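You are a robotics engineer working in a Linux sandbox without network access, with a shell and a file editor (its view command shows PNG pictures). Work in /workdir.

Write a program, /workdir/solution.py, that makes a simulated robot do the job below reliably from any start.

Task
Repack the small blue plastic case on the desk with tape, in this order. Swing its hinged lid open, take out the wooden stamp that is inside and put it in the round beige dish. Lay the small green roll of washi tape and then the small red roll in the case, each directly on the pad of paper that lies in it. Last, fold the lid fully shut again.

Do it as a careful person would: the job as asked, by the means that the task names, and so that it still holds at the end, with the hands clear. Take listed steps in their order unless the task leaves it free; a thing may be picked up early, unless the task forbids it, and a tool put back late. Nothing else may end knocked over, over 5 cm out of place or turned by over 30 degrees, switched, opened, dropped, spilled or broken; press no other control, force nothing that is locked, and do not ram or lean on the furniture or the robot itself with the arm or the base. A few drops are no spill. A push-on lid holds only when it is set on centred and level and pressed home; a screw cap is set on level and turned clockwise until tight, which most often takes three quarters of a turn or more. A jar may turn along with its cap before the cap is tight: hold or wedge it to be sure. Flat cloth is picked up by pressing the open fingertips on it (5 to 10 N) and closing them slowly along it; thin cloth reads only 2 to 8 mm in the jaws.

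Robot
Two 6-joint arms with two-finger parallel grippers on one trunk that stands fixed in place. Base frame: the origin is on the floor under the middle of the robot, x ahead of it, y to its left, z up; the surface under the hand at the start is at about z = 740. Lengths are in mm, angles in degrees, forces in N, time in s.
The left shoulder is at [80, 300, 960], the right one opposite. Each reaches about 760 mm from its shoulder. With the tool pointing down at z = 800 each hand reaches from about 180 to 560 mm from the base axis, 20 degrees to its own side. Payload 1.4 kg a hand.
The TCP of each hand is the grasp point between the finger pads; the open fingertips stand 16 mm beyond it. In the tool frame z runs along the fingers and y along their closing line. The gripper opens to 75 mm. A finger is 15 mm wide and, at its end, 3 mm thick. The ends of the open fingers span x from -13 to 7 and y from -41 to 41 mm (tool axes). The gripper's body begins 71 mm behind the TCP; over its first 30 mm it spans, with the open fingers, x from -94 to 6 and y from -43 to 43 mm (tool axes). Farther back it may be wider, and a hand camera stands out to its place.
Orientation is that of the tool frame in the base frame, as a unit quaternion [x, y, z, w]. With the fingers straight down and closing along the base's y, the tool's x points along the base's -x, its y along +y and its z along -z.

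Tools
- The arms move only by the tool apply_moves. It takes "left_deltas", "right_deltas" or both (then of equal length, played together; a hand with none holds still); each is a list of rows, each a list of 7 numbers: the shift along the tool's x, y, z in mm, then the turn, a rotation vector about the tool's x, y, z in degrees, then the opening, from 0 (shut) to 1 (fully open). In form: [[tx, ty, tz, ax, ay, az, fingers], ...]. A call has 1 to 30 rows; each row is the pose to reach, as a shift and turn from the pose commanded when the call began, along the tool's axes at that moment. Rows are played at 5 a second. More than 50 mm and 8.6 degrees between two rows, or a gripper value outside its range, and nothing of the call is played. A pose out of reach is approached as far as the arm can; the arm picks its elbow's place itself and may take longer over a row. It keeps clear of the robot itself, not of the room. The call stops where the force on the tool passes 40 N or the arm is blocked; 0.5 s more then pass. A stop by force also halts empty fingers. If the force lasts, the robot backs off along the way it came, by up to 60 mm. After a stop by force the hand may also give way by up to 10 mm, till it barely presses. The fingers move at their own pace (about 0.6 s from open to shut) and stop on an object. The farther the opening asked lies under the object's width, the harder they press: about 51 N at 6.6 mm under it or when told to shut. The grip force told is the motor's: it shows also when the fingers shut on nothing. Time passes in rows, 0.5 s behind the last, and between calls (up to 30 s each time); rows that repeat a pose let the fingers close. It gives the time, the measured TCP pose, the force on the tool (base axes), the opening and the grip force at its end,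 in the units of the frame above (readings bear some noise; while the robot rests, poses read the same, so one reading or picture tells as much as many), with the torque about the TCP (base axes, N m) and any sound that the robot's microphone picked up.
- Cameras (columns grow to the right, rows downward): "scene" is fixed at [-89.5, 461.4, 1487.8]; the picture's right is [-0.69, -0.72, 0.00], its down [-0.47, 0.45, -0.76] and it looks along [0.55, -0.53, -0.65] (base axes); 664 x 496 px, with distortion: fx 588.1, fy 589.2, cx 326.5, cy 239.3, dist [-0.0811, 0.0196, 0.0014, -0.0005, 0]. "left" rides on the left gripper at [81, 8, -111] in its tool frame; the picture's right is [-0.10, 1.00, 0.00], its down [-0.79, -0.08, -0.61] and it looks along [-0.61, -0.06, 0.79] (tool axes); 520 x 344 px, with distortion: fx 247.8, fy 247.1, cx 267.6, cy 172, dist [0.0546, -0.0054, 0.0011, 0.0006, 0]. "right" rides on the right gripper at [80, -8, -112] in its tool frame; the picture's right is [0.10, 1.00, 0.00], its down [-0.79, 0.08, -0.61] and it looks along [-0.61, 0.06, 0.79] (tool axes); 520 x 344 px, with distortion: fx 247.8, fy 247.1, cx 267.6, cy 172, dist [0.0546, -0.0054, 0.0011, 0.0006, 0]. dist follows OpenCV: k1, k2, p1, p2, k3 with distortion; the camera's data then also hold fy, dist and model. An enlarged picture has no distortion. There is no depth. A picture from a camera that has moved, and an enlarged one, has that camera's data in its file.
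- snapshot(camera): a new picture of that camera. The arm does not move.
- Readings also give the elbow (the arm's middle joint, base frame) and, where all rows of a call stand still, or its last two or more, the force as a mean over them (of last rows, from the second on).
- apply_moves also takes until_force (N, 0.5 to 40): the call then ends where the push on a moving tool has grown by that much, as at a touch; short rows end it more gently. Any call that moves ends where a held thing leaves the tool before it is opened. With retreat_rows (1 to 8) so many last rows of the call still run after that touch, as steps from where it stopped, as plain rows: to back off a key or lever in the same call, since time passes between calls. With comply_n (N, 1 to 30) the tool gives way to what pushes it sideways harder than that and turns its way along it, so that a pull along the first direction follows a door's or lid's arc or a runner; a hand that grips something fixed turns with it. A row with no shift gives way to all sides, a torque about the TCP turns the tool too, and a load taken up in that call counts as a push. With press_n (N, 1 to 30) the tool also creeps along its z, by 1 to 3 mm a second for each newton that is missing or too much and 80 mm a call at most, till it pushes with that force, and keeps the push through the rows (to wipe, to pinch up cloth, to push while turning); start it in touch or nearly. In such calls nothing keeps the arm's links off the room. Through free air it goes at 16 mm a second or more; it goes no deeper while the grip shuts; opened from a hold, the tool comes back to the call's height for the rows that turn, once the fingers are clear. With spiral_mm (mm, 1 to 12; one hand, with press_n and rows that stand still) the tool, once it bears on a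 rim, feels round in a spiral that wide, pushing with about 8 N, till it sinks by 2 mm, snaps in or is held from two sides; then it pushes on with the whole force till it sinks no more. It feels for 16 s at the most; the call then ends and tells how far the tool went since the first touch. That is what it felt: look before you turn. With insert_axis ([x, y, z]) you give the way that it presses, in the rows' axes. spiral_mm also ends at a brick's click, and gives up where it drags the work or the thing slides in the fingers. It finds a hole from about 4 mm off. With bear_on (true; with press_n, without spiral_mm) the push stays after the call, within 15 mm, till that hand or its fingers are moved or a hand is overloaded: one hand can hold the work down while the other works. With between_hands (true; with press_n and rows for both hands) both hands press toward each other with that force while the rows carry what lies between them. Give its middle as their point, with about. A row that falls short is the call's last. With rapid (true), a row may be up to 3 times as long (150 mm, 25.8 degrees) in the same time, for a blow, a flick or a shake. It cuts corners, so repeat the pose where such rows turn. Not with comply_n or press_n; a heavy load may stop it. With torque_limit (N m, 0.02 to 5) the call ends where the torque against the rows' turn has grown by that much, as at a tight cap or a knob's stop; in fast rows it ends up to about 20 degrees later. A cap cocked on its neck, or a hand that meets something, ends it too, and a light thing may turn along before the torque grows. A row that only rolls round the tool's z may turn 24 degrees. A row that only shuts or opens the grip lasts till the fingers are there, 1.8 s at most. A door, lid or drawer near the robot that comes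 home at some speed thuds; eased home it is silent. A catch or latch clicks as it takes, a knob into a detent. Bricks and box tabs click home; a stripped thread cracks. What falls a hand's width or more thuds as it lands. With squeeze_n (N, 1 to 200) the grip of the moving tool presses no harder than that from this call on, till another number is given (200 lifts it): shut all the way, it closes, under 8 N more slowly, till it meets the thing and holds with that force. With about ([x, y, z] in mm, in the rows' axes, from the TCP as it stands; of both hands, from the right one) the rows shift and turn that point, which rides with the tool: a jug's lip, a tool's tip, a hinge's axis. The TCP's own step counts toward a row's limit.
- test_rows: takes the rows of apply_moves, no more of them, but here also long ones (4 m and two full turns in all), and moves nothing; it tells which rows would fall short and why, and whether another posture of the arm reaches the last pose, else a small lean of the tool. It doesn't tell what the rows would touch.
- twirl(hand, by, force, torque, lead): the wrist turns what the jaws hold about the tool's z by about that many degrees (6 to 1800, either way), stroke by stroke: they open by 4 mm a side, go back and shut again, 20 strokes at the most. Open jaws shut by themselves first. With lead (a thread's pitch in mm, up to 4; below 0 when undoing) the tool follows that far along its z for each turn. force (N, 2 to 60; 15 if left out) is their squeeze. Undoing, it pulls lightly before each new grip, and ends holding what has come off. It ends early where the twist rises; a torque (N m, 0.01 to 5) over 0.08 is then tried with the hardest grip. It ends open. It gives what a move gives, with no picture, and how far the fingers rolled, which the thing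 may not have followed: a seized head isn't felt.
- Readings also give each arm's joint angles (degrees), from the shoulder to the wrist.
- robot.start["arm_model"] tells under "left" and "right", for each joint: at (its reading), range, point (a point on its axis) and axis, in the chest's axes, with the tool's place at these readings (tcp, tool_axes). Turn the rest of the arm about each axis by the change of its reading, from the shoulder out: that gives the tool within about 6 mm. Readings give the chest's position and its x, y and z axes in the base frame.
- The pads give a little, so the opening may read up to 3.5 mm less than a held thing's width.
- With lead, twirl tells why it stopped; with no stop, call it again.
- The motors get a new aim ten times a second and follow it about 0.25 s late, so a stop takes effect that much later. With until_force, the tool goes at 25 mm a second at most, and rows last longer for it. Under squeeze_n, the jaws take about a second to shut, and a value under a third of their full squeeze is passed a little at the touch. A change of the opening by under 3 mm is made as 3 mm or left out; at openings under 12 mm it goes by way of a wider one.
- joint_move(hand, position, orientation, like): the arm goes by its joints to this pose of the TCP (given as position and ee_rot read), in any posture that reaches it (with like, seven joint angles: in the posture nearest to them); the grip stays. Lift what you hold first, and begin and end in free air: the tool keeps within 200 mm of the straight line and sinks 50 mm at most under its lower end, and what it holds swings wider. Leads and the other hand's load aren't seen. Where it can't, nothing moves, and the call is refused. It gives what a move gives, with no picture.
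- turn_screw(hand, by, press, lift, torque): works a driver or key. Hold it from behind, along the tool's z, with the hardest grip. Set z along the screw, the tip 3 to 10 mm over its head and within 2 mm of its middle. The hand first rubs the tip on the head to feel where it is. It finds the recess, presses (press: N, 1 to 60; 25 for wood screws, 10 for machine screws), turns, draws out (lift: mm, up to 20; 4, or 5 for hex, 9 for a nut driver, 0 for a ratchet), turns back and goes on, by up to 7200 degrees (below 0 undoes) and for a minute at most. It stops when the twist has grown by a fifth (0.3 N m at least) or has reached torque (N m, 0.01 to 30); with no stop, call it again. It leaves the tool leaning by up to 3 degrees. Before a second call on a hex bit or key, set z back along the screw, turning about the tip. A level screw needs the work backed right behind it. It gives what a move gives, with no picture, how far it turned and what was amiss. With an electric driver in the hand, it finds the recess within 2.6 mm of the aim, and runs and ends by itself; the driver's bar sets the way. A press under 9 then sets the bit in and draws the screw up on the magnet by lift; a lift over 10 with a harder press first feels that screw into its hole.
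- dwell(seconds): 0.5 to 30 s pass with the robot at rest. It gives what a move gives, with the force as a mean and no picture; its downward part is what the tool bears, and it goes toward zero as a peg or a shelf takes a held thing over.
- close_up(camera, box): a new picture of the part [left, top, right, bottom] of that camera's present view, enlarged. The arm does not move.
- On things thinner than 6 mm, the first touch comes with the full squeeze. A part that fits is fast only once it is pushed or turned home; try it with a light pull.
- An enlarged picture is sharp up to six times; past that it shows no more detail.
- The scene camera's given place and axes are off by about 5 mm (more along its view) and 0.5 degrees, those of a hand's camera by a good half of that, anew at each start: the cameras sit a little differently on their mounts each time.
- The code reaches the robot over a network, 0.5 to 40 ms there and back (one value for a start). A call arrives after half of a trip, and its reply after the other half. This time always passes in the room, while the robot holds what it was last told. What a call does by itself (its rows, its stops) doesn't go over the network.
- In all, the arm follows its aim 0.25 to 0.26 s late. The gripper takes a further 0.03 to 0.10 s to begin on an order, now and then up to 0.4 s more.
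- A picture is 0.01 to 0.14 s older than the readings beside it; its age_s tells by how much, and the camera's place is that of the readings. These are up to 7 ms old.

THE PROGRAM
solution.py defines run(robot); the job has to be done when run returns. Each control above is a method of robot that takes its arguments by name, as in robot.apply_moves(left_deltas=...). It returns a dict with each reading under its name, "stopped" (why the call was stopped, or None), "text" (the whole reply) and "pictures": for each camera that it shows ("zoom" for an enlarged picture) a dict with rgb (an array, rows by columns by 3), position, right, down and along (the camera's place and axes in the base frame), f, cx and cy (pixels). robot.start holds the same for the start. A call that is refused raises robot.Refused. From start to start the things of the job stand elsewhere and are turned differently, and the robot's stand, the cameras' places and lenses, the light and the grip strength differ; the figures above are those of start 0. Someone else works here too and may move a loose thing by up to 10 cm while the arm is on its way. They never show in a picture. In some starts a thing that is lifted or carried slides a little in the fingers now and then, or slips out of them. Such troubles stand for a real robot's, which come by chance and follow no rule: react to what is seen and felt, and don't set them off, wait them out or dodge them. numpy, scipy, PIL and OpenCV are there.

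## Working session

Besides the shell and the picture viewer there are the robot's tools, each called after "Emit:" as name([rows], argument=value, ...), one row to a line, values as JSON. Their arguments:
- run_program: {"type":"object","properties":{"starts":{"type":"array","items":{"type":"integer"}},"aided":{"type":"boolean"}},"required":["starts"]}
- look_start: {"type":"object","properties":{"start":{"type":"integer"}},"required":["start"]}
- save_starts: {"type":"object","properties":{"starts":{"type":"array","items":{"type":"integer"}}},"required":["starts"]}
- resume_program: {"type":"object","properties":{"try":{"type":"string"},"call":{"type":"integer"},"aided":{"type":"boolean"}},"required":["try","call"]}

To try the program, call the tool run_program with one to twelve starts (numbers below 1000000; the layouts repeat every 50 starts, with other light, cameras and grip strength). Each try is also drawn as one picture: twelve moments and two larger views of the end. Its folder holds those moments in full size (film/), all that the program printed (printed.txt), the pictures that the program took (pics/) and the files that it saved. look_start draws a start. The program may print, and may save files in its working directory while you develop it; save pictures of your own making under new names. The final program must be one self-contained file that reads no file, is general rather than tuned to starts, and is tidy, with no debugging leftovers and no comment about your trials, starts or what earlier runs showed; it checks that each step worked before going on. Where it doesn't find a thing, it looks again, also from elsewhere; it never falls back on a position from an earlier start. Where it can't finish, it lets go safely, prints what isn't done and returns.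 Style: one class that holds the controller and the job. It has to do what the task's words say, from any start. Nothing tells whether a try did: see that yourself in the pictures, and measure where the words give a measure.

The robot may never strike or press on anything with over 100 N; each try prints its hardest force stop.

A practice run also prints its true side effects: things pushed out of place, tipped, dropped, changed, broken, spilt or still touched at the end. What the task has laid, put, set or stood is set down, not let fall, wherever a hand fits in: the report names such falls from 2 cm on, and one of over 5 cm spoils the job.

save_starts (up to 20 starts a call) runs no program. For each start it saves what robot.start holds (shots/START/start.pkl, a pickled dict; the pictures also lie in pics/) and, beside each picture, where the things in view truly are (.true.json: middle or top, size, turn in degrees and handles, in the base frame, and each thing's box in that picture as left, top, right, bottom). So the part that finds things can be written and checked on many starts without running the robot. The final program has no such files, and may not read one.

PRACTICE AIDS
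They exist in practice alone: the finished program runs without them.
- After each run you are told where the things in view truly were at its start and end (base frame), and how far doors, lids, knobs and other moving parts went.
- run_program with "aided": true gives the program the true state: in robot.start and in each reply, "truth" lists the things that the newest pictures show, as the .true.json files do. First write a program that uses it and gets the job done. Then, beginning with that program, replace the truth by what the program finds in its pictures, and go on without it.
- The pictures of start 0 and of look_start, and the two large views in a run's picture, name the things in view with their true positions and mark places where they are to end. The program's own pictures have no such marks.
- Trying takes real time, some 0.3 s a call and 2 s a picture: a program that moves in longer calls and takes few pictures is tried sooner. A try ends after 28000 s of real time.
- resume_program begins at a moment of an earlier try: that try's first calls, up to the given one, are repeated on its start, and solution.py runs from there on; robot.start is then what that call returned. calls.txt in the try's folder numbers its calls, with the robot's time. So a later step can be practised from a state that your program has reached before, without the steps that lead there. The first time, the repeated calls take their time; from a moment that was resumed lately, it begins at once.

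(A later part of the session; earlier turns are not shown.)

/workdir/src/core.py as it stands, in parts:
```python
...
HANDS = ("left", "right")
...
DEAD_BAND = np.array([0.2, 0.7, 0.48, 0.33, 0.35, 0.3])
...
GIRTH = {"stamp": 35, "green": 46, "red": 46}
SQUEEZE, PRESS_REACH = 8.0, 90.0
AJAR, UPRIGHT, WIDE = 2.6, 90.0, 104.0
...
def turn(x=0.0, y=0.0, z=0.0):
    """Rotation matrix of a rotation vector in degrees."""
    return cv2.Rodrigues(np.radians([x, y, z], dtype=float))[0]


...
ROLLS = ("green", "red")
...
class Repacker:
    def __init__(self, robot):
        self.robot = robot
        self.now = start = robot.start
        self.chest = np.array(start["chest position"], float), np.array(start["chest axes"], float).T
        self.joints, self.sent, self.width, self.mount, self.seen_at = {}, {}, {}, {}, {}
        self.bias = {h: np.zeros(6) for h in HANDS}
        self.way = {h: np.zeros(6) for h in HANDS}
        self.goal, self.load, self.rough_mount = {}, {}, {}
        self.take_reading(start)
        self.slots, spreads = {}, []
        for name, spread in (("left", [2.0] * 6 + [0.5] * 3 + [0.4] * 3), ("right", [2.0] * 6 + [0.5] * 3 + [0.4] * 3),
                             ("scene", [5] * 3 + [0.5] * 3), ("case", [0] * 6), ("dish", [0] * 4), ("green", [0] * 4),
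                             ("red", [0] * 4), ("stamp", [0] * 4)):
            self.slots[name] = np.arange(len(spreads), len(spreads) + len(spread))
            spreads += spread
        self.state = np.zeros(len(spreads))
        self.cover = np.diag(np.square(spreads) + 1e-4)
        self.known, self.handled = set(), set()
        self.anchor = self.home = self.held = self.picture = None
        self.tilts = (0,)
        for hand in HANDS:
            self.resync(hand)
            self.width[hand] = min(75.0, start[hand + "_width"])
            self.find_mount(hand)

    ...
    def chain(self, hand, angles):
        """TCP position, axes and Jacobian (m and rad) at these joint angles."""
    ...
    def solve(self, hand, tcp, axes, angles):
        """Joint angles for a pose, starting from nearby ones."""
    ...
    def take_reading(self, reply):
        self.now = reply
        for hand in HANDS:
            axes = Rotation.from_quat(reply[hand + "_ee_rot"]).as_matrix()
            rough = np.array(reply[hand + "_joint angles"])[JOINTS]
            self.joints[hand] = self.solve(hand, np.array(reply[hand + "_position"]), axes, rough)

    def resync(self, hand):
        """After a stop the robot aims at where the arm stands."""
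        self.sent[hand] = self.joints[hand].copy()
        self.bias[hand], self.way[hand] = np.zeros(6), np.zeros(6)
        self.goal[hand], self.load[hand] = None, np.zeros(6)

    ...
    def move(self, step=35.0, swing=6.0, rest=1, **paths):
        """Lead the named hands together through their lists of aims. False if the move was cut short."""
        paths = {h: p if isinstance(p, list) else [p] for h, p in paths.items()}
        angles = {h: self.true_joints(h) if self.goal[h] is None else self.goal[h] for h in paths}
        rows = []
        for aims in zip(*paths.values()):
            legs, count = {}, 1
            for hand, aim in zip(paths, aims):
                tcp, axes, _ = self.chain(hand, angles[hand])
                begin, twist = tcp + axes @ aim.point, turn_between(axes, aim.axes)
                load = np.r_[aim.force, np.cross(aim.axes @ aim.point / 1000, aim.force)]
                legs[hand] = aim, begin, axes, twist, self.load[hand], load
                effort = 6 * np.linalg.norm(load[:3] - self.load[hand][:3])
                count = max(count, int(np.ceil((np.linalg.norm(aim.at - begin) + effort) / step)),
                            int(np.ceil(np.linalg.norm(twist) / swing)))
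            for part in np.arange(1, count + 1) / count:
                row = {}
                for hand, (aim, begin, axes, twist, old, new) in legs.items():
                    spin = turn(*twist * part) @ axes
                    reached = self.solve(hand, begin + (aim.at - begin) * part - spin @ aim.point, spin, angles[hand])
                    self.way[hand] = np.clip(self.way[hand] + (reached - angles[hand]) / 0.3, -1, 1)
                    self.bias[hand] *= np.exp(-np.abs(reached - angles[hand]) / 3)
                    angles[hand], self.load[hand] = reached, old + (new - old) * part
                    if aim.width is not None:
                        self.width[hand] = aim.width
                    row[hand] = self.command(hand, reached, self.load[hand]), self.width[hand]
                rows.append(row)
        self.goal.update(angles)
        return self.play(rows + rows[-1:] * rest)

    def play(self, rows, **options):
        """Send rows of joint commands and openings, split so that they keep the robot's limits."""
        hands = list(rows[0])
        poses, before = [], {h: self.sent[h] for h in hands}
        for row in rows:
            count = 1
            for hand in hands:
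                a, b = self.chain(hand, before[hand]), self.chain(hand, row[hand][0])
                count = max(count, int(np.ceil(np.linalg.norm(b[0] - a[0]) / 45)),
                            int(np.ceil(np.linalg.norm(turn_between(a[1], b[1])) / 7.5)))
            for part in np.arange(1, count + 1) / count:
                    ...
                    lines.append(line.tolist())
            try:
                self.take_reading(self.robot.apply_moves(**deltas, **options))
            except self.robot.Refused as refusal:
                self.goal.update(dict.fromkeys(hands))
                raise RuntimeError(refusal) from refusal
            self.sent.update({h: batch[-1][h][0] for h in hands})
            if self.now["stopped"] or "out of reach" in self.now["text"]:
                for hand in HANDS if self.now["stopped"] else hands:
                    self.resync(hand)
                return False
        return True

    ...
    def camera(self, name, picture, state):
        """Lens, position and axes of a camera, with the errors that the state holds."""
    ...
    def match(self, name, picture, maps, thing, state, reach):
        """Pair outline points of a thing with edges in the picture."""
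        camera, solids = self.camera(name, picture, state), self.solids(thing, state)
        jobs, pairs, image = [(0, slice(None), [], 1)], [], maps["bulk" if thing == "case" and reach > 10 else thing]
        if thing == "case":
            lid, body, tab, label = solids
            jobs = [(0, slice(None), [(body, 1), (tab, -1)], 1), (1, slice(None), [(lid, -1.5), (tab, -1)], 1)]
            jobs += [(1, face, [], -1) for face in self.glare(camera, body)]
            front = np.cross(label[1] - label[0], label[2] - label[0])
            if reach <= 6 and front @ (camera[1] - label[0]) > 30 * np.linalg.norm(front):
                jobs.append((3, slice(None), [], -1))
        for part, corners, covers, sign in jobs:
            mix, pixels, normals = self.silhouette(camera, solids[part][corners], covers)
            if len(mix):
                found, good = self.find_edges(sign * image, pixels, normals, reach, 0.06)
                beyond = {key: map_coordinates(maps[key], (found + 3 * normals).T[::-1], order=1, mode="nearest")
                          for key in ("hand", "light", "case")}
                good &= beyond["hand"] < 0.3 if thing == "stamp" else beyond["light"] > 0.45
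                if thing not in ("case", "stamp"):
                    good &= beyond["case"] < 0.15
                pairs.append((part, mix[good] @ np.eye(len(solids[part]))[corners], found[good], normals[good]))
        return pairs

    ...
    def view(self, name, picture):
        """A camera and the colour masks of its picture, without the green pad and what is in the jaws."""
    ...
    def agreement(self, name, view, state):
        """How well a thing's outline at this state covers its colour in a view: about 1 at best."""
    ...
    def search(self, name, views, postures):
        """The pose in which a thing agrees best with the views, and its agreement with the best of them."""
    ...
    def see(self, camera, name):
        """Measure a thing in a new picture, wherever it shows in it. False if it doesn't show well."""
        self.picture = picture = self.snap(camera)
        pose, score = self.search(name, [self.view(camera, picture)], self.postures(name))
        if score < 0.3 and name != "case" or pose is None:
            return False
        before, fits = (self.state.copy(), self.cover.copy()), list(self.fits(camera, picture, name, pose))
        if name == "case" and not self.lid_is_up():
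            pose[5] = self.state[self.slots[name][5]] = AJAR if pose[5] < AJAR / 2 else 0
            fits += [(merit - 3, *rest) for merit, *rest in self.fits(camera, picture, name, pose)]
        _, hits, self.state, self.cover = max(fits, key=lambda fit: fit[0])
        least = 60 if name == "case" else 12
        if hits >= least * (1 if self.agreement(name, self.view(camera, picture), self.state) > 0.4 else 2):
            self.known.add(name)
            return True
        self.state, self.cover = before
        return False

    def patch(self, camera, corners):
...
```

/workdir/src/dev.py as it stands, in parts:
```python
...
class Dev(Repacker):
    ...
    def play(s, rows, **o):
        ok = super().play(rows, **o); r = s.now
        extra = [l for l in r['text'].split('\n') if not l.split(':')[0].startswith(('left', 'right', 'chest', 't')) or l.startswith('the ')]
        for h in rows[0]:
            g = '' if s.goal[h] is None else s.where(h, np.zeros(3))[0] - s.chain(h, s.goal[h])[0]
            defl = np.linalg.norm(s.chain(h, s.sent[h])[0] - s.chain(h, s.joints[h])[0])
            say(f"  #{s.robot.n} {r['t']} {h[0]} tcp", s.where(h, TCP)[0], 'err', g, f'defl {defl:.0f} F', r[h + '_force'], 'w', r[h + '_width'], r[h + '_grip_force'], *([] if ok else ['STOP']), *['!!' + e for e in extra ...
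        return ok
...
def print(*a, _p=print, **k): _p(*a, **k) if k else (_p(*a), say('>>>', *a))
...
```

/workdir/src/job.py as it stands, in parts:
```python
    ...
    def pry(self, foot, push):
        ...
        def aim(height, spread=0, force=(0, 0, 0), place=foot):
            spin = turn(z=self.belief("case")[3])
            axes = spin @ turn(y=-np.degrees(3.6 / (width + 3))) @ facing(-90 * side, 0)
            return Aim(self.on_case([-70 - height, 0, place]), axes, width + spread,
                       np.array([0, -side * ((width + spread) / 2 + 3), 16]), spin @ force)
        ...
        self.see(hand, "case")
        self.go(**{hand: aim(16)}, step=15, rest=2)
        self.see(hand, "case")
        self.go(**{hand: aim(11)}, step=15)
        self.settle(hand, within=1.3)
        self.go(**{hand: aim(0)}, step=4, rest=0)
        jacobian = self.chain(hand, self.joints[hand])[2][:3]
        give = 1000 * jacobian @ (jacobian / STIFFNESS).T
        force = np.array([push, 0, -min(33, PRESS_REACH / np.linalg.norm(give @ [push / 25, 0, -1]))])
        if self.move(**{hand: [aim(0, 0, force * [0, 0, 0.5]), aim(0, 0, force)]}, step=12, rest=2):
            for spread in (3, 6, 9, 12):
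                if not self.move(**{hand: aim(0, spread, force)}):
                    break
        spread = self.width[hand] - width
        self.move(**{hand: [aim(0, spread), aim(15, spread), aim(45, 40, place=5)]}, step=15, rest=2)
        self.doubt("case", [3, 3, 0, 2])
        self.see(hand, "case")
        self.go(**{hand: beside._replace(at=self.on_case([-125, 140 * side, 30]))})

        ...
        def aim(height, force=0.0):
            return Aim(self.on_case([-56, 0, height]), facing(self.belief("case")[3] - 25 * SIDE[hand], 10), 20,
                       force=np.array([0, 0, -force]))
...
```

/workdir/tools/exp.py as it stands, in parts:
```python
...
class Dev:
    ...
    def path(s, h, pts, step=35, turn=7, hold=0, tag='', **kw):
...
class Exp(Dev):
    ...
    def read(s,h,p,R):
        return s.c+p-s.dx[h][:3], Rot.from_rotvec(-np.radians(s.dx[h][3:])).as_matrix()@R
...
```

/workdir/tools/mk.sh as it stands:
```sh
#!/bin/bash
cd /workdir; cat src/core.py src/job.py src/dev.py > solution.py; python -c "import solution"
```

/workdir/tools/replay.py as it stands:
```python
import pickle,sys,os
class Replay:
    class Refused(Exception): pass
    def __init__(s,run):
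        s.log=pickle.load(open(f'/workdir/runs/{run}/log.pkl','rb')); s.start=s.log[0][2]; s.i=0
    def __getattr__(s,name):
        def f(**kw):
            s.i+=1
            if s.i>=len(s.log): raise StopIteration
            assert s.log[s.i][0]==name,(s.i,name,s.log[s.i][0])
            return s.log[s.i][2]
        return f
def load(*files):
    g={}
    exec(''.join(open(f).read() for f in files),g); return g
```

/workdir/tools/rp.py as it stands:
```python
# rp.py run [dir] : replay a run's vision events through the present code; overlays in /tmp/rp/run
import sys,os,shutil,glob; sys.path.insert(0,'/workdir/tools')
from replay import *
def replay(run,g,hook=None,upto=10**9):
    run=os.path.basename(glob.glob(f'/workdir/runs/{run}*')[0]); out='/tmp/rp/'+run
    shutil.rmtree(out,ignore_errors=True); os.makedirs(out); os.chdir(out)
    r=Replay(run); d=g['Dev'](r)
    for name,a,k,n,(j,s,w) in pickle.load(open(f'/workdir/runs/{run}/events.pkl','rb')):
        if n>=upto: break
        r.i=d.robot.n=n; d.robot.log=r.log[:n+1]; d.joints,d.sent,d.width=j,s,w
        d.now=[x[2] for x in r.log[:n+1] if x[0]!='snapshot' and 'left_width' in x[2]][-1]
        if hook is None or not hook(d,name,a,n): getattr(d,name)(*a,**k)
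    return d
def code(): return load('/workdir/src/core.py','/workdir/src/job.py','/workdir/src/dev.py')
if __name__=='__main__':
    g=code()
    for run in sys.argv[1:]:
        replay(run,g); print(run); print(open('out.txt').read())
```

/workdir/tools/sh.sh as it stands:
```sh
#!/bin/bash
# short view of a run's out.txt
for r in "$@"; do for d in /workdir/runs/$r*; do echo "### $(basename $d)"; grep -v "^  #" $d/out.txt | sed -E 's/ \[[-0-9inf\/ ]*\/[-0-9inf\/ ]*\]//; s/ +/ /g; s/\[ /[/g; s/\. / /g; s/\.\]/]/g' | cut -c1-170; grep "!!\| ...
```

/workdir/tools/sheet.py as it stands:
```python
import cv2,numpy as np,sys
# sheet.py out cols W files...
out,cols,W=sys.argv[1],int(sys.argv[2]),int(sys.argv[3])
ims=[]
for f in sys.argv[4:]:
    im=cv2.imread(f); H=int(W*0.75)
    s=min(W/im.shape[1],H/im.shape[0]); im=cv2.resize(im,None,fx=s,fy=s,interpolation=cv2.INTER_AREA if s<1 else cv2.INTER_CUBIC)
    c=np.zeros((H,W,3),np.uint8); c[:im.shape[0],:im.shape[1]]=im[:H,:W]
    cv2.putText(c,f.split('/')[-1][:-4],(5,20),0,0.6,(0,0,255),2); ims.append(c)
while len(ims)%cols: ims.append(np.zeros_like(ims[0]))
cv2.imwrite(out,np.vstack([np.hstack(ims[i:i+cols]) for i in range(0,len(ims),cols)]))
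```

```bash
cd /workdir; cp solution.py keep/sol_042.py; cat > tools/seg.sh <<'EOF'
#!/bin/bash
# seg.sh RUN FROM_PATTERN N [width]
sed -n "/$2/,\$p" /workdir/runs/$1/out.txt | sed -E 's/ \[[-0-9inf\/ ]*\/[-0-9inf\/ ]*\]//; s/ +/ /g; s/\[ /[/g; s/\. / /g; s/\.\]/]/g; s/ \]/]/g' | cut -c1-${4:-150} | head -$3
EOF
chmod +x tools/seg.sh; tools/seg.sh 042_start18 "stow right green" 14; tools/sh.sh 042_start8 | grep -A12 "left the tool" | head -14;  tools/sh.sh 042_start9 | head -75 | cut -c1-130 | awk 'NR>6'
```

```text
== stow right green
== pick right green
== sight right green
 #96 180.9 r tcp [417.6 -55.8 834.3] err [-0.1 0.4 -0.7] defl 6 F [-3.9, -1.5, 1.7] w 74.9 0.0
#97 see r green ok 0.86>0.91 [435.5 -59 740 0] d [2.5 -3 -0] yaw -54.0 tilt 0
 #98 184.9 r tcp [425.7 -79.2 789.9] err [-2.4 0.3 -1.7] defl 5 F [-5.0, -0.1, 2.9] w 74.9 0.0
#99 see r green FAIL 0.84>0.66 [435.5 -59 740 0] d [2.5 -3 -0] yaw -54.0 tilt 0
>>> Trying to lay the green roll in the case: the green is no longer where it was
== back_off
 #100 186.4 l tcp [387 341.7 927] err [0.4 0.2 0.2] defl 2 F [-3.8, -1.6, -1.9] w 74.6 0.0
 #101 188.3 r tcp [425.8 -78.8 838.7] err [0.1 0.4 -1.3] defl 8 F [-0.8, 0.7, -2.8] w 74.9 0.1
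== stow right green
== pick right green
== sight right green
>>> Trying to lay the green roll in the case: stopped in row 6 (right hand): the held thing left the tool; the commanded pose is now the measured one
== back_off
== stow right green
#111 see r case ok 0.92>0.93 [445 -37.6 740.1 0.8 0 90.8] dpiv [-11 -9.6 0.1] dtab [-9.1 -9.5 0 ] lid 90.1
#111 in_case green FAIL [405.4 -263.9 740 0 ] off berth [-25.2 -251.1] d [-16.6 -8.9 -0 ] yaw 171.0 tilt 0
== pick right green
== sight right green
#114 spy green ok 0.44 [412.8 -259.3 740 0 ] d [-9.2 -4.3 0 ] yaw 171.0 tilt 0
#116 see r green ok 0.83>0.89 [405.7 -265.4 740 -0 ] d [-16.3 -10.4 -0 ] yaw 171.0 tilt 0
#118 see r green ok 0.84>0.82 [493.4 -303.8 740 0 ] d [-17.6 -10.8 0 ] yaw 170.0 tilt 0
>>> Trying to lay the green roll in the case: the green is no longer where it was
== back_off
== stow right green
--
#16 see l case ok 0.86>0.93 [480.3 70.5 740 -1.2 0 -0 ] dpiv [20.3 -1 0 ] dtab [20.3 2.1 0 ] lid -0.0
#18 see r case ok 0.85>0.84 [473.6 61.2 740 -2.5 0 -0 ] dpiv [13.6 -12 0 ] dtab [13.7 -5.4 0 ] lid -0.0
#20 see r case ok 0.94>0.94 [473.2 60 740 -2.3 0 -0 ] dpiv [13.2 -13 0 ] dtab [13.3 -6.9 0 ] lid -0.0
== stand_case
#22 see l case ok 0.92>0.84 [472.9 59.6 740 -2.4 0 -0 ] dpiv [12.8 -13.4 0 ] dtab [12.9 -7.2 0 ] lid -0.0
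#23 see r case ok 0.94>0.86 [472.4 59.7 740 -2.2 0 -0 ] dpiv [12.3 -13 0 ] dtab [12.4 -7.3 0 ] lid -0.0
#29 see l case ok 0.79>0.75 [286.6 51.5 740 3.9 89.8 -0 ] dpiv [14.3 -6.8 0.2] dtab [13.6 -6.7 0.2] lid 0.0
#30 see r case ok 0.78>0.77 [285.6 50.8 740 2.9 89.9 -0 ] dpiv [13.4 -9.7 0.1] dtab [13.2 -9.6 0.1] lid 0.0
== pry 29 2
#33 see l case ok 0.60>0.59 [285.9 50.8 740 2.7 89.9 -0 ] dpiv [13.8 -10.2 0.1] dtab [13.6 -10.1 0.1] lid 0.0
#35 see l case ok 0.61>0.60 [286.8 50.7 740 2.8 89.9 -0 ] dpiv [14.6 -10.2 0.1] dtab [14.4 -10.1 0.1] lid 0.0
#40 see l case ok 0.59>0.57 [285.8 50.5 740 2.8 90 -0 ] dpiv [12.6 -11.3 0.1] dtab [12.5 -11.3 0.1] lid -0.0
== pry 22 4
#44 see l case ok 0.58>0.56 [286.1 50.5 740 2.7 90 -0 ] dpiv [13 -11.5 0.1] dtab [12.9 -11.5 0.1] lid -0.0
#46 see l case ok 0.59>0.58 [286.3 50 740 2.6 90 -0 ] dpiv [13.2 -12.3 0 ] dtab [13.1 -12.3 0.1] lid -0.0
#55 see l case ok 0.52>0.50 [287.5 52.4 740 3 90 -0 ] dpiv [14.4 -10 0 ] dtab [14.3 -11 0 ] lid -0.0
== pry 22 5.5
#59 see l case ok 0.56>0.54 [286.7 52.1 740 2.7 90 -0 ] dpiv [13.6 -11 0 ] dtab [13.5 -11.9 0 ] lid -0.0
#61 see l case ok 0.60>0.58 [287 51.6 740 2.5 90 -0 ] dpiv [13.8 -11.7 0 ] dtab [13.7 -12.7 0 ] lid -0.0
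#70 see l case ok 0.53>0.52 [292.6 53.3 740 2.9 90 -0 ] dpiv [13.5 -10.4 0 ] dtab [13.4 -10.3 0 ] lid 0.0
== pry 26 5
#74 see l case ok 0.55>0.53 [292.1 52.7 740 2.7 90 -0 ] dpiv [12.9 -11.4 0 ] dtab [12.9 -11.4 0 ] lid 0.0
#76 see l case ok 0.58>0.56 [292.3 52.3 740 2.5 90 -0 ] dpiv [13.2 -12.2 0 ] dtab [13.2 -12.1 0 ] lid 0.0
#84 see l case ok 0.53>0.54 [293.8 51.2 740 3 90 -0 ] dpiv [13.6 -10.2 0 ] dtab [13.7 -10.2 0 ] lid -0.0
== pry 20 6
#88 see l case ok 0.58>0.55 [293.6 50.8 740 2.9 90 -0 ] dpiv [13.4 -10.9 0 ] dtab [13.4 -10.8 0 ] lid -0.0
#90 see l case ok 0.60>0.57 [293.8 50.3 740 2.7 90 -0 ] dpiv [13.7 -11.8 -0 ] dtab [13.7 -11.7 -0 ] lid 0.0
#98 see l case ok 0.50>0.52 [297.9 51.7 740 3 90 -0 ] dpiv [13.7 -9.6 -0 ] dtab [13.9 -9.5 -0 ] lid 0.0
>>> Trying to open the lid: the lid's catch does not let go
== back_off
== pry 29 2
#104 see l case ok 0.56>0.56 [297.4 51 740 2.9 90.1 -0 ] dpiv [13.3 -10.7 -0 ] dtab [13.4 -10.6 -0 ] lid 0.0
#106 see l case ok 0.59>0.58 [298.9 50.5 740 2.8 90.1 -0 ] dpiv [14.7 -11.3 -0 ] dtab [14.9 -11.2 -0 ] lid 0.0
#115 see l case ok 0.57>0.57 [305.1 52.1 740 3.4 90.1 -0 ] dpiv [11.9 -11.4 -0.1] dtab [12.1 -12.3 -0.1] lid 0.0
== pry 22 4
#119 see l case ok 0.59>0.59 [305.6 51.7 740 3.3 90.1 -0 ] dpiv [12.4 -11.8 -0.1] dtab [12.7 -12.8 -0.1] lid 0.0
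#121 see l case ok 0.62>0.60 [306.2 50.7 740 3.3 90.1 -0 ] dpiv [12.9 -13 -0.1] dtab [13.3 -13.9 -0.1] lid 0.0
#130 see l case ok 0.54>0.52 [308.9 52.3 740 3.9 90.2 -0 ] dpiv [14.6 -12.1 -0.1] dtab [15 -13 -0.1] lid 0.0
== pry 22 5.5
#134 see l case ok 0.58>0.57 [308.7 51.3 740 3.6 90.2 -0 ] dpiv [14.5 -13.7 -0.1] dtab [14.9 -14.6 -0.1] lid 0.0
#136 see l case ok 0.60>0.58 [309.2 50.7 740 3.6 90.2 -0 ] dpiv [14.9 -14.5 -0.2] dtab [15.4 -15.4 -0.2] lid 0.0
#146 see l case ok 0.42>0.47 [310.3 52.2 740 4 90.2 2.6] dpiv [16 -13 -0.2] dtab [17.2 -13.4 -0.4] lid 2.6
== lay_case
#149 see l case ok 0.71>0.72 [308.9 52.2 740 4.3 90.2 2.6] dpiv [14.5 -12.1 -0.2] dtab [15.8 -12.5 -0.4] lid 2.6
#150 see r case ok 0.78>0.76 [306 52.8 740 3.7 90.2 2.6] dpiv [11.7 -13 -0.1] dtab [12.9 -13.5 -0.4] lid 2.6
#160 see l case ok 0.86>0.79 [472.3 51.3 740 -5.2 -0 2.6] dpiv [13 -18.3 -0 ] dtab [13.8 -11.8 -0.3] lid 2.6
#161 see r case ok 0.92>0.92 [473 51.1 740 -5.2 -0 2.6] dpiv [13.7 -18.5 -0 ] dtab [14.5 -12.1 -0.3] lid 2.6
== raise_lid
#164 see l case ok 0.77>0.69 [471.6 51.5 740 -4.7 -0 2.6] dpiv [12.4 -17.4 -0 ] dtab [13 -12.4 -0.3] lid 2.6
#176 see l case ok 0.90>0.78 [481.7 54.2 740 -3.6 0 89.5] dpiv [10.6 -13.3 -0 ] dtab [13.2 -13.3 -0 ] lid 88.6
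== stow left stamp
== pick left stamp
== sight left stamp
#179 see l case ok 0.98>0.98 [481.9 54.2 740 -3.5 0 89.5] dpiv [10.7 -13.2 -0 ] dtab [13.5 -13.2 -0 ] lid 88.6
#180 see l stamp ok 0.88>0.87 [523.8 27.9 755.9 -6.5] d [12.8 -13.1 -0.1] yaw 179.0 tilt 0
#182 see l stamp ok 0.91>0.89 [524.6 28.5 756 -5.1] d [13.6 -12.5 0 ] yaw 179.0 tilt 0
#184 see l stamp ok 0.90>0.88 [525.5 28 755.9 -4.5] d [14.5 -13 -0.1] yaw 179.0 tilt 0
== sight left dish
#192 see l dish ok 0.54>0.54 [419 273.9 740 0 ] d [22 -6.1 -0 ] yaw -35.0 tilt 0
#194 see l dish ok 0.84>0.84 [419.1 272.8 740 0 ] d [22.1 -7.2 -0 ] yaw -35.0 tilt 0
== put left
>>> Trying to put the stamp in the dish: something holds the arm back
== back_off
== stow left stamp
== sight left dish
#199 see l dish ok 0.65>0.65 [418.9 273.5 740 -0 ] d [21.9 -6.5 -0 ] yaw -35.0 tilt 0
#201 see l dish ok 0.84>0.84 [418.8 272.6 740 0 ] d [21.8 -7.4 -0 ] yaw -35.0 tilt 0
== put left
>>> Trying to put the stamp in the dish: something holds the arm back
```

```bash
cd /workdir; grep "#99 see" runs/042_start18/out.txt | cut -c1-90; tools/seg.sh 042_start9 "== pry 29 2" 34 130| grep -v " see "; tools/seg.sh 042_start9 "== sight left dish" 8 200; cd runs;  python ../tools/sheet.py /workdir/view/s.jpg 3 520 042_start18/v099* 042_start9/v035* 042_start9/v046* 042_start9/v184* 042_start9/v192* 042_start9/v194*
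```

```text
#99 see r green FAIL 0.84>0.66 [9/9 9/9 10/10] [435.5 -59.  740.    0. ] d [ 2.5 -3.  -0. 
== pry 29 2
 #31 42.9 r tcp [399.9 -206.2 924.1] err [0 -1.1 -1.6] defl 1 F [-4.6, -0.7, -1.2] w 74.9 0.1
 #32 48.2 l tcp [387.3 56.3 945.2] err [-1.7 0.2 -1] defl 2 F [-3.7, 3.8, -1.0] w 58.1 0.1
 #34 51.3 l tcp [391.8 56.4 914.1] err [-1.9 0.4 0.2] defl 6 F [-0.1, -0.2, 1.4] w 17.9 0.1
 #36 53.7 l tcp [393.4 56.1 908.7] err [-1.2 0.2 -0.1] defl 6 F [0.0, -1.2, 1.5] w 17.9 0.1
 #37 54.8 l tcp [394 55.9 901.3] err [-0.5 -0.1 3.4] defl 9 F [1.5, -3.0, 4.1] w 17.9 0.2
 #38 59.5 l tcp [390.9 62.2 901.2] err defl 0 F [-0.9, 0.5, 1.7] w 17.9 0.1 STOP !!stops so far: 1 !!stopped in row 20 (left hand)
 #39 61.4 l tcp [391.4 54.4 936.3] err [1.2 -1.3 -10] defl 15 F [1.0, -0.7, -1.3] w 58.1 0.0 !!stops so far: 1
 #41 64.8 l tcp [376.6 201.1 935.7] err [-2 -2.1 -13.2] defl 13 F [3.5, 0.1, -0.1] w 58.1 0.1 !!stops so far: 1
== pry 22 4
 #42 66.3 r tcp [399 -206 924.6] err [-0.8 -0.9 -1.1] defl 3 F [2.6, 0.3, -0.1] w 74.9 0.0 !!stops so far: 1
 #43 68.6 l tcp [395.4 53.2 936] err [1.7 -2.6 -9.4] defl 7 F [-5.0, 4.3, -1.1] w 65.1 0.1 !!stops so far: 1
 #45 71.5 l tcp [393.4 52.4 904.5] err [2.2 -3 -9.4] defl 6 F [0.7, 0.0, 1.3] w 25.0 0.1 !!stops so far: 1
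 #47 74.0 l tcp [392.6 51.9 900.7] err [1.1 -2.8 -8.1] defl 4 F [1.9, 0.1, 4.2] w 25.0 0.0 !!stops so far: 1
 #48 74.9 l tcp [393.1 52.2 902.5] err [1.6 -2.5 -6.3] defl 13 F [-1.3, 2.3, -1.2] w 25.0 0.0 !!stops so far: 1
 #49 75.8 l tcp [389.3 54.8 904.6] err [-2.2 0.1 -4.3] defl 12 F [-2.9, 3.0, -1.5] w 25.0 0.0 !!stops so far: 1
 #50 76.7 l tcp [391.7 55.3 907.7] err [0.3 0.6 -1.2] defl 15 F [0.9, -1.6, -0.7] w 25.0 0.0 !!stops so far: 1
 #51 77.8 l tcp [393.8 53.5 901.3] err [2.3 -1.2 3.4] defl 5 F [-0.8, 0.2, 2.7] w 25.0 0.5 !!stops so far: 1
 #52 82.3 l tcp [392 55.4 904.2] err [0.6 0.7 6.3] defl 85 F [-3.1, 0.3, 37.0] w 25.0 0.1 !!stops so far: 1
 #53 83.6 l tcp [389.1 59.7 901.5] err defl 0 F [-1.1, 1.0, 3.7] w 28.1 0.9 STOP !!stops so far: 2 !!stopped in row 2 (left hand):
 #54 85.5 l tcp [398.3 50.5 935.9] err [4 -4.3 -9.5] defl 14 F [-0.8, -0.2, -1.5] w 65.1 0.0 !!stops so far: 2
 #56 88.9 l tcp [384.5 201.8 937.9] err [4.4 -3.6 -11] defl 14 F [3.5, -0.5, 0.9] w 65.1 0.0 !!stops so far: 2
== pry 22 5.5
 #57 90.4 r tcp [399 -205.3 924.9] err [-0.9 -0.2 -0.7] defl 3 F [-1.3, -0.8, -1.6] w 74.9 0.1 !!stops so far: 2
 #58 92.7 l tcp [399.4 54.1 937.1] err [3.9 -4 -8.3] defl 7 F [-4.2, 4.0, -1.6] w 65.1 0.0 !!stops so far: 2
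 #60 95.7 l tcp [395.9 53.4 906.5] err [4.1 -3.7 -7.3] defl 7 F [1.3, -0.8, 0.8] w 25.0 0.2 !!stops so far: 2
== sight left dish
 #191 326.2 l tcp [387.9 278.3 820.1] err [5 -7.6 -14.9] defl 13 F [1.0, -1.1, 2.0] w 35.5 14.6 !!stops so far: 8
#192 see l dish ok 0.54>0.54 [419 273.9 740 0] d [22 -6.1 -0] yaw -35.0 tilt 0
 #193 328.8 l tcp [406.2 267.1 813.2] err [3.2 -6.8 -16.9] defl 13 F [0.4, 1.0, 1.4] w 35.5 14.7 !!stops so far: 8
#194 see l dish ok 0.84>0.84 [419.1 272.8 740 0] d [22.1 -7.2 -0] yaw -35.0 tilt 0
== put left
 #195 330.7 l tcp [409.2 266.4 763.7] err [-4 -6.4 -20.2] defl 15 F [-1.8, 1.4, 1.7] w 35.5 14.6 !!stops so far: 8
>>> Trying to put the stamp in the dish: something holds the arm back
```

View /workdir/view/s.jpg

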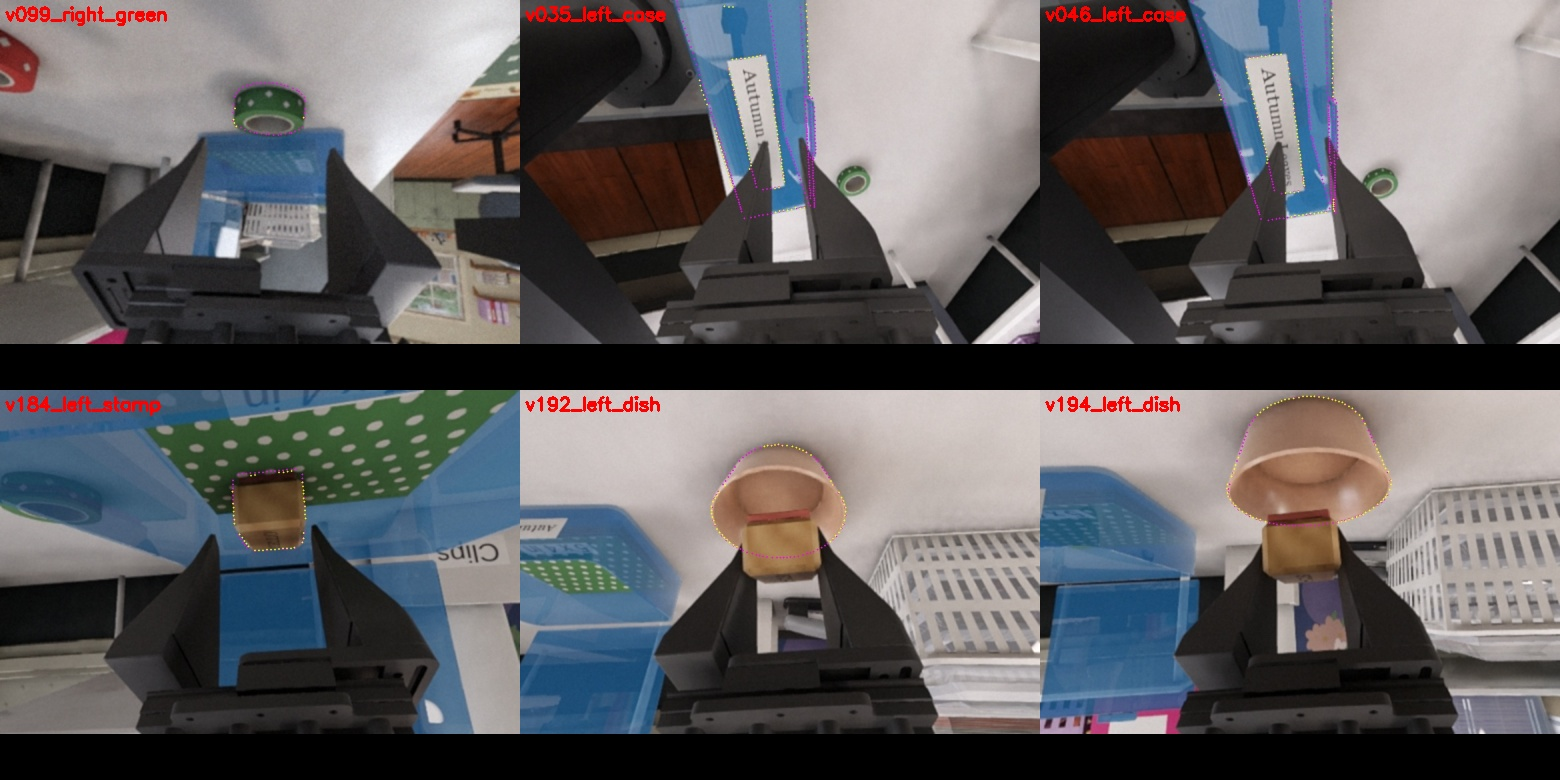

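```bash
cd /workdir; cat > tools/pries.py <<'EOF'
import sys,re,glob,numpy as np
for pat in sys.argv[1:]:
  for d in sorted(glob.glob(f'/workdir/runs/{pat}*')):
    T=open(d+'/out.txt').read()
    for seg in re.split(r'\n== ',T):
        if not seg.startswith('pry'): continue
        out=[]
        for l in seg.split('\n'):
            m=re.match(r'\s+#(\d+) \S+ (\w) tcp \[(.*?)\] err (\[.*?\])? *defl (\d+) F \[(.*?)\] w (\S+) (\S+)(.*)',l)
            if m and (int(m[5])>30 or 'STOP' in m[9]):
                F=np.array(m[6].split(','),float); out.append(f"{'STOP' if 'STOP' in m[9] else ''}({F[0]:.0f},{F[1]:.0f},{F[2]:.0f})w{float(m[7]):.0f}g{float(m[8]):.0f}"+('!' if 'heard' in m[9] else '')+(f'd{m[5]}' if not out else ''))
        print(d[14:],seg.split('\n')[0],*out,'lid',re.findall(r'lid (\S+)',seg)[-1])
EOF
python tools/pries.py 039 040 042 | cut -c1-170; grep -m2 "stopped in row" runs/042_start9/out.txt | sed 's/.*!!stopped/stopped/'
```

```text
039_start0 pry 29 2 (-4,1,33)w18g0d91 (-5,2,30)w20g0 (-3,-2,32)w23g0 (-5,1,31)w26g0 (-5,2,31)w30g0 lid 2.6
039_start19 pry 29 2 (-1,-1,28)w18g0d94 (-5,2,27)w20g0 (-2,-1,28)w23g0 (-5,0,27)w27g0 (-6,2,27)w30g0 lid 2.6
039_start7 pry 29 2 (-2,0,31)w18g0d93 (-6,-2,28)w20g0 (-5,-1,29)w23g0 (-3,0,30)w27g0 (-6,-0,29)w30g0 lid 2.6
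040_start1 pry 29 2 (-1,2,27)w18g3d95 (-4,3,27)w20g0 (-4,2,28)w23g0 (-5,1,29)w27g0 (-5,3,29)w30g0 lid 0.0
040_start1 pry 22 4 (-6,3,31)w25g0d93 (-6,1,32)w28g0 (-6,2,32)w30g0 (-6,2,33)w34g0 (-5,-1,32)w37g0 lid 2.6
040_start18 pry 29 2 (-1,-1,32)w18g0d89 (-4,2,30)w20g0 (-4,2,29)w23g0 (-4,1,30)w26g0 (-5,1,29)w30g0 lid 2.6
040_start2 pry 29 2 (-0,-2,37)w18g0d98 (-3,1,34)w19g0 (-4,-0,33)w24g0 (-6,0,35)w27g0 (-5,1,33)w29g0 lid 2.6
040_start20 pry 29 2 (-3,0,23)w18g0d82 (-6,3,22)w21g0 (-7,3,24)w22g0 (-5,3,24)w27g0 (-6,2,24)w29g0 lid 2.6
040_start27 pry 29 2 (-4,1,27)w18g0d89 (-4,-0,27)w20g0 (-5,1,27)w24g0 (-4,1,26)w27g0 (-5,1,26)w30g0 lid 2.6
040_start4 pry 29 2 (-1,2,24)w18g0d80 (-6,-3,22)w21g0 (-6,-2,24)w23g0 (-6,-3,23)w27g0 (-6,-2,24)w30g0 lid 2.6
040_start5 pry 29 2 (-2,-1,33)w18g0d91 (-6,1,31)w19g0 (-4,1,31)w24g0 (-5,0,32)w26g0 (-4,1,31)w30g0 lid 2.6
042_start10 pry 29 2 (-4,1,28)w18g0d86 (-4,2,26)w20g0 (-5,2,27)w24g0 (-4,-1,27)w27g0 (-5,1,27)w29g0 lid 2.6
042_start18 pry 29 2 (-3,0,32)w18g0d89 (-3,0,30)w20g0 (-2,-2,30)w24g0 (-5,1,30)w27g0 (-4,0,28)w29g0 lid 2.6
042_start2 pry 29 2 (-2,-1,36)w18g0d95 (-4,2,34)w20g0 (-4,1,33)w24g0 (-6,1,36)w26g0 (-3,-0,34)w30g0 lid 2.6
042_start21 pry 29 2 (-0,0,27)w19g3d95 (-3,-1,27)w21g0 (-4,-1,26)w24g0 (-4,-1,26)w26g0 (-3,-1,28)w30g0 lid -0.0
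042_start21 pry 22 4 (-4,1,31)w25g0d85 (-7,-3,31)w27g0 (-5,-1,31)w31g0 (-3,2,32)w34g0 (-7,-2,30)w37g0 lid 2.6
042_start3 pry 29 2 (-2,-2,32)w18g0d96 (-2,-1,30)w20g0 (-5,2,29)w24g0 (-4,1,30)w27g0 (-3,-2,30)w30g0 lid 2.6
042_start6 pry 29 2 (-2,0,24)w18g0d83 (-5,-3,23)w20g0 (-5,-2,24)w24g0 (-6,-2,25)w27g0 (-6,-2,24)w30g0 lid 2.6
042_start8 pry 29 2 (-4,-3,25)w18g0d80 (-4,-3,25)w20g0 (-5,-2,24)w24g0 (-6,-2,24)w27g0 (-6,-2,24)w30g0 lid 2.6
042_start9 pry 29 2 STOP(-1,0,2)w18g0d0 lid -0.0
042_start9 pry 22 4 (-3,0,37)w25g0d85 STOP(-1,1,4)w28g1 lid -0.0
042_start9 pry 22 5.5 (-5,-0,39)w25g1d87 STOP(-1,-0,3)w28g0 lid 0.0
042_start9 pry 26 5 STOP(-1,0,2)w21g1d0 lid -0.0
042_start9 pry 20 6 STOP(-1,1,1)w27g0d0 lid 0.0
042_start9 pry 29 2 (-3,1,36)w18g0d94 STOP(-0,-0,1)w21g0 lid 0.0
042_start9 pry 22 4 (-4,2,34)w25g0d87 STOP(-1,2,2)w28g0 lid 0.0
042_start9 pry 22 5.5 (-6,1,35)w25g0d86 (-4,-2,36)w27g0 STOP(-2,1,1)w31g0 lid 2.6
stopped in row 20 (left hand): the arm was blocked (hand on something outside); the commanded pose is now the measured one
stopped in row 2 (left hand): the arm was blocked (hand on something outside); the commanded pose is now the measured one
```

```bash
cd /workdir; cat > /tmp/b.py <<'EOF'
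import sys,glob,os; sys.path.insert(0,'/workdir/tools')
from replay import *
import numpy as np
from scipy.spatial.transform import Rotation as Ro
np.set_printoptions(precision=1,suppress=True,linewidth=200)
g=load('/workdir/src/core.py','/workdir/src/job.py'); turn=g['turn']
for run in ['042_start9','042_start2','040_start2','042_start18','040_start5','042_start3','040_start1']:
    r=Replay(run); d=g['Repacker'](r); cmd={h:d.chain(h,d.joints[h])[:2] for h in('left','right')}; n=0; stops=0
    for i,(name,kw,rep) in enumerate(r.log):
        if name!='apply_moves': continue
        import re
        row=int(re.search(r'row (\d+)',rep['stopped'])[1]) if rep['stopped'] else 0
        prev=dict(d.joints); d.take_reading(rep)
        for h in cmd:
            if h+'_deltas' in kw:
                l=kw[h+'_deltas'][row-1]; p,R=cmd[h]; cmd[h]=(p+R@l[:3],R@turn(*l[3:6]))
                q=d.solve(h,*cmd[h],d.joints[h]); p,R,_=d.chain(h,d.joints[h]); e=np.linalg.norm(cmd[h][0]-p)
                if e>60 and (n<2 or run=='042_start9') and stops<1: n+=1; print(run,i,'row',row,len(kw[h+'_deltas']),f'e{e:.0f} rot{np.linalg.norm(g["turn_between"](R,cmd[h][1])):.1f}',q-d.joints[h],'q',d.joints[h].round(),'F',rep[h+'_force'],rep[h+'_moment'])
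        if rep['stopped']:
            stops+=1
            for h in cmd: cmd[h]=d.chain(h,d.joints[h])[:2]
EOF
python /tmp/b.py; python - <<'EOF'
import pickle
L=pickle.load(open('/workdir/runs/042_start9/log.pkl','rb'))
print(L[38][2]['text'][:900])
EOF
```

```text
042_start9 38 row 20 20 e108 rot14.3 [-0.8 11.   6.6 -6.5 -8.9  1. ] q [ 41.  34.  81.  65.  95. -49.] F [-0.9, 0.5, 1.7] [0.07, -0.01, 0.0]
042_start2 43 row 0 20 e95 rot11.8 [-0.6  9.7  5.6 -5.6 -6.6  0.8] q [ 50.  37.  76.  66.  99. -34.] F [-2.2, -0.6, 35.5] [-0.39, -0.01, -0.01]
042_start2 44 row 0 2 e95 rot11.8 [-0.7 10.3  4.7 -5.3 -6.6  0.9] q [ 50.  37.  76.  66.  99. -34.] F [-4.3, 2.0, 34.1] [-0.38, -0.03, 0.01]
040_start2 34 row 0 20 e98 rot12.0 [-0.4  9.9  5.9 -5.9 -6.8  0.8] q [ 50.  37.  76.  66. 100. -35.] F [-0.4, -1.8, 37.2] [-0.56, 0.1, 0.03]
040_start2 35 row 0 2 e95 rot11.4 [-0.6  9.7  5.4 -6.1 -6.8  0.6] q [ 50.  38.  76.  66. 100. -35.] F [-3.3, 0.8, 34.4] [-0.51, -0.03, -0.01]
042_start18 38 row 0 18 e89 rot12.3 [-0.4  8.6  5.3 -3.4 -6.3  0.8] q [ 43.  31.  86.  56.  98. -47.] F [-2.6, 0.4, 32.1] [-0.12, 0.43, -0.01]
042_start18 39 row 0 2 e85 rot11.6 [-0.5  8.6  4.6 -3.5 -6.2  0.7] q [ 43.  32.  85.  56.  98. -47.] F [-3.4, 0.2, 29.9] [-0.03, 0.25, 0.04]
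040_start5 33 row 0 18 e91 rot12.7 [-0.4  8.9  5.3 -3.4 -6.6  0.8] q [ 41.  34.  81.  60.  96. -49.] F [-2.2, -1.3, 32.6] [-0.13, 0.19, -0.04]
040_start5 34 row 0 2 e90 rot12.3 [-0.6  9.2  4.8 -3.7 -6.6  0.7] q [ 41.  35.  81.  61.  96. -49.] F [-5.6, 1.3, 30.6] [-0.29, -0.15, -0.1]
042_start3 42 row 0 18 e96 rot11.9 [-0.6  9.4  5.2 -4.3 -6.   0.8] q [ 45.  42.  69.  66.  96. -46.] F [-2.1, -1.6, 31.5] [-0.17, 0.06, -0.06]
042_start3 43 row 0 2 e92 rot11.1 [-0.8  9.1  4.7 -4.6 -6.1  0.5] q [ 45.  43.  68.  66.  96. -46.] F [-1.5, -1.4, 30.1] [-0.12, 0.11, -0.06]
040_start1 33 row 0 16 e95 rot14.5 [-0.3  8.6  4.7 -1.2 -8.2  1.1] q [ 48.  39.  73.  60. 100. -42.] F [-1.3, 1.6, 27.2] [-0.11, 0.02, -0.02]
040_start1 34 row 0 2 e96 rot14.1 [-0.2  8.5  5.  -2.  -8.4  1.1] q [ 47.  40.  72.  61. 100. -42.] F [-3.5, 2.6, 27.3] [-0.13, -0.02, -0.03]
t: 59.5
left_position: [382.8, 80.1, 894.3]
left_ee_rot: [0.71, 0.703, 0.045, 0.001]
left_force: [-0.9, 0.5, 1.7]
left_mean force: [-2.47, -0.7, 37.09]
left_moment: [0.07, -0.01, 0.0]
left_width: 17.9
left_grip_force: 0.1
left_joint angles: [41.4, 33.9, 0.0, 80.9, 64.8, 95.2, -49.2]
left_elbow: [185.1, 190.0, 1179.0]
right_position: [398.7, -192.0, 925.9]
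right_ee_rot: [-0.013, 0.994, 0.005, 0.112]
right_force: [0.0, 0.2, 0.6]
right_mean force: [-1.97, -0.98, -0.44]
right_moment: [-0.02, 0.01, 0.01]
right_width: 74.9
right_grip_force: 0.0
right_joint angles: [17.3, 16.8, 0.0, 96.7, 54.0, 93.1, 15.4]
right_elbow: [152.0, -271.0, 1212.8]
left joints allow a turn about the tool's z of: [70.0, -170.0]
chest position: [0.0, 0.1, 959.9]
chest axes: [[1.0, -0.0001, 0.0], [0.0001, 1.0, 0.0], [0.0, 0.0, 1.0]]
stops so far: 1
stopped in row 20 (left hand): the arm was blocked (hand on something ou
```

```bash
cd /workdir; python - <<'EOF'
p='src/core.py'; s=open(p).read()
s=s.replace('''                good &= beyond["hand"] < 0.3 if thing == "stamp" else beyond["light"] > 0.45
                if thing not in ("case", "stamp"):
                    good &= beyond["case"] < 0.15
''','''                good &= beyond["hand"] < 0.3 if thing == "stamp" else beyond["light"] > (0.3 if thing in ROLLS else 0.45)
                own, case = (np.linalg.norm(state[self.slots[key]][:3] - camera[1]) for key in (thing, "case"))
                if thing not in ("case", "stamp") and case < own + 50:
                    good &= beyond["case"] < 0.15
''')
s=s.replace('''        self.state, self.cover = before
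        return False
''','''        self.state, self.cover = before
        return name in self.known - {"case"} and self.agreement(name, self.view(camera, picture), self.state) > 0.6
''')
s=s.replace('''        self.goal.update(angles)
        return self.play(rows + rows[-1:] * rest)
''','''        self.goal.update(angles)
        arrived = self.play(rows + rows[-1:] * rest)
        if arrived and rest > 1:
            self.catch_up(*paths)
        return arrived

    def catch_up(self, *hands):
        """A stop in touch leaves the robot aiming beyond the hand; back in free air, the readings tell by how much."""
        for hand in hands:
            if hand in self.adrift and not self.load[hand].any():
                self.adrift.remove(hand)
                self.sent[hand] = self.joints[hand] + DEAD_BAND * self.way[hand]
''')
s=s.replace('''                for hand in HANDS if self.now["stopped"] else hands:
                    self.resync(hand)
''','''                for hand in HANDS if self.now["stopped"] else hands:
                    self.resync(hand)
                self.adrift.update(hands)
''')
s=s.replace("self.known, self.handled = set(), set()","self.known, self.handled, self.adrift = set(), set(), set()")
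s=s.replace("SQUEEZE, PRESS_REACH = 8.0, 90.0","SQUEEZE, PRESS, PRESS_REACH = 8.0, 30.0, 92.0")
open(p,'w').write(s)
p='src/job.py'; s=open(p).read()
s=s.replace('''        force = np.array([push, 0, -min(33, PRESS_REACH / np.linalg.norm(give @ [push / 25, 0, -1]))])
        if self.move(**{hand: [aim(0, 0, force * [0, 0, 0.5]), aim(0, 0, force)]}, step=12, rest=2):
            for spread in (3, 6, 9, 12):
''','''        hardest = min(PRESS + 3, PRESS_REACH / np.linalg.norm(give @ [push / 25, 0, -1]))
        if self.move(**{hand: [aim(0, 0, [0, 0, -12]), aim(0, 0, [push / 2, 0, -20])]}, step=12, rest=2):
            force = [push, 0, -min(hardest, 20 * PRESS / max(self.now[hand + "_force"][2], 10))]
            for spread in (0, 3, 6, 9, 12):
''')
open(p,'w').write(s)
p='src/dev.py'; s=open(p).read()
s=s.replace("if not l.split(':')[0].startswith(('left', 'right', 'chest', 't'))","if not l.split(':')[0].startswith(('left', 'right', 'chest', 't', 'stops so'))")
open(p,'w').write(s)
EOF
tools/mk.sh; cat > /tmp/h2.py <<'EOF'
import sys; sys.path.insert(0,'/workdir/tools')
from rp import *
g=code()
for run in sys.argv[1:]:
    replay(run,g,upto=101 if run=='042_start18' else 10**9); print(run)
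    for l in open('out.txt'):
        if ' green ' in l or ' red ' in l or 'FAIL' in l: print(' '.join(l.split())[:120])
EOF
python /tmp/h2.py 042_start18 042_start21
```

```text
042_start18
#9 spy green ok 0.78 [430.8 -48.7 740. 0. ] d [-2.2 7.3 0. ] yaw -54.0 tilt 0
#12 spy red ok 0.79 [ 559.3 -142.6 740. 0. ] d [4.3 1.4 0. ] yaw 126.0 tilt 0
#97 see r green ok 0.86>0.91 [35/35 35/35 34/34] [435.5 -59. 740. 0. ] d [ 2.5 -3. -0. ] yaw -54.0 tilt 0
#99 see r green ok 0.84>0.82 [17/17 17/17 18/18] [435.7 -58.4 740. 0. ] d [ 2.7 -2.4 -0. ] yaw -54.0 tilt 0
042_start21
#9 spy green ok 0.79 [ 413.8 -317.9 740. 0. ] d [ 3.8 -0.9 0. ] yaw 44.0 tilt 0
#12 spy red FAIL 0.25 [0. 0. 0. 0.] d [-410. 317. -740.] yaw 44.0 tilt 0
#116 see r green ok 0.86>0.88 [-inf/0 31/31 31/31] [ 407.5 -342.8 740. -0. ] d [ -2.5 -25.8 -0. ] yaw 44.0 tilt 0
#118 see r green ok 0.80>0.81 [24/24 24/24 25/25] [ 408.8 -342.8 740. -0. ] d [ -1.2 -25.8 -0. ] yaw 44.0 tilt 0
#120 see r green ok 0.79>0.83 [22/23 22/23 23/23] [ 409.3 -342.6 740. -0. ] d [ -0.7 -25.6 -0. ] yaw 44.0 tilt 0
#134 in_case green ok [448.9 -28.4 756.1 0. ] off berth [-2. -0.9] d [ 10.9 -22.4 0.1] yaw 72.0 tilt 0
#138 spy red ok 0.66 [ 538. -193.2 740. 0. ] d [ 3. -33.2 0. ] yaw -89.0 tilt 0
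#140 see r red ok 0.86>0.88 [32/32 32/32 32/32] [ 541.8 -189.2 740. 0. ] d [ 6.8 -29.2 -0. ] yaw -89.0 tilt 0
#142 see r red ok 0.89>0.89 [43/43 43/43 43/43] [ 541.2 -189.4 740. -0. ] d [ 6.2 -29.4 -0. ] yaw -89.0 tilt 0
#144 see r red ok 0.90>0.87 [38/40 38/40 46/46] [ 539.8 -188.6 740. 0. ] d [ 4.8 -28.6 -0. ] yaw -89.0 tilt 0
#157 in_case red ok [487.1 -76.1 756.1 0. ] off berth [-1.1 -2. ] d [ 8.1 -25.1 0.1] yaw -164.0 tilt 0
```

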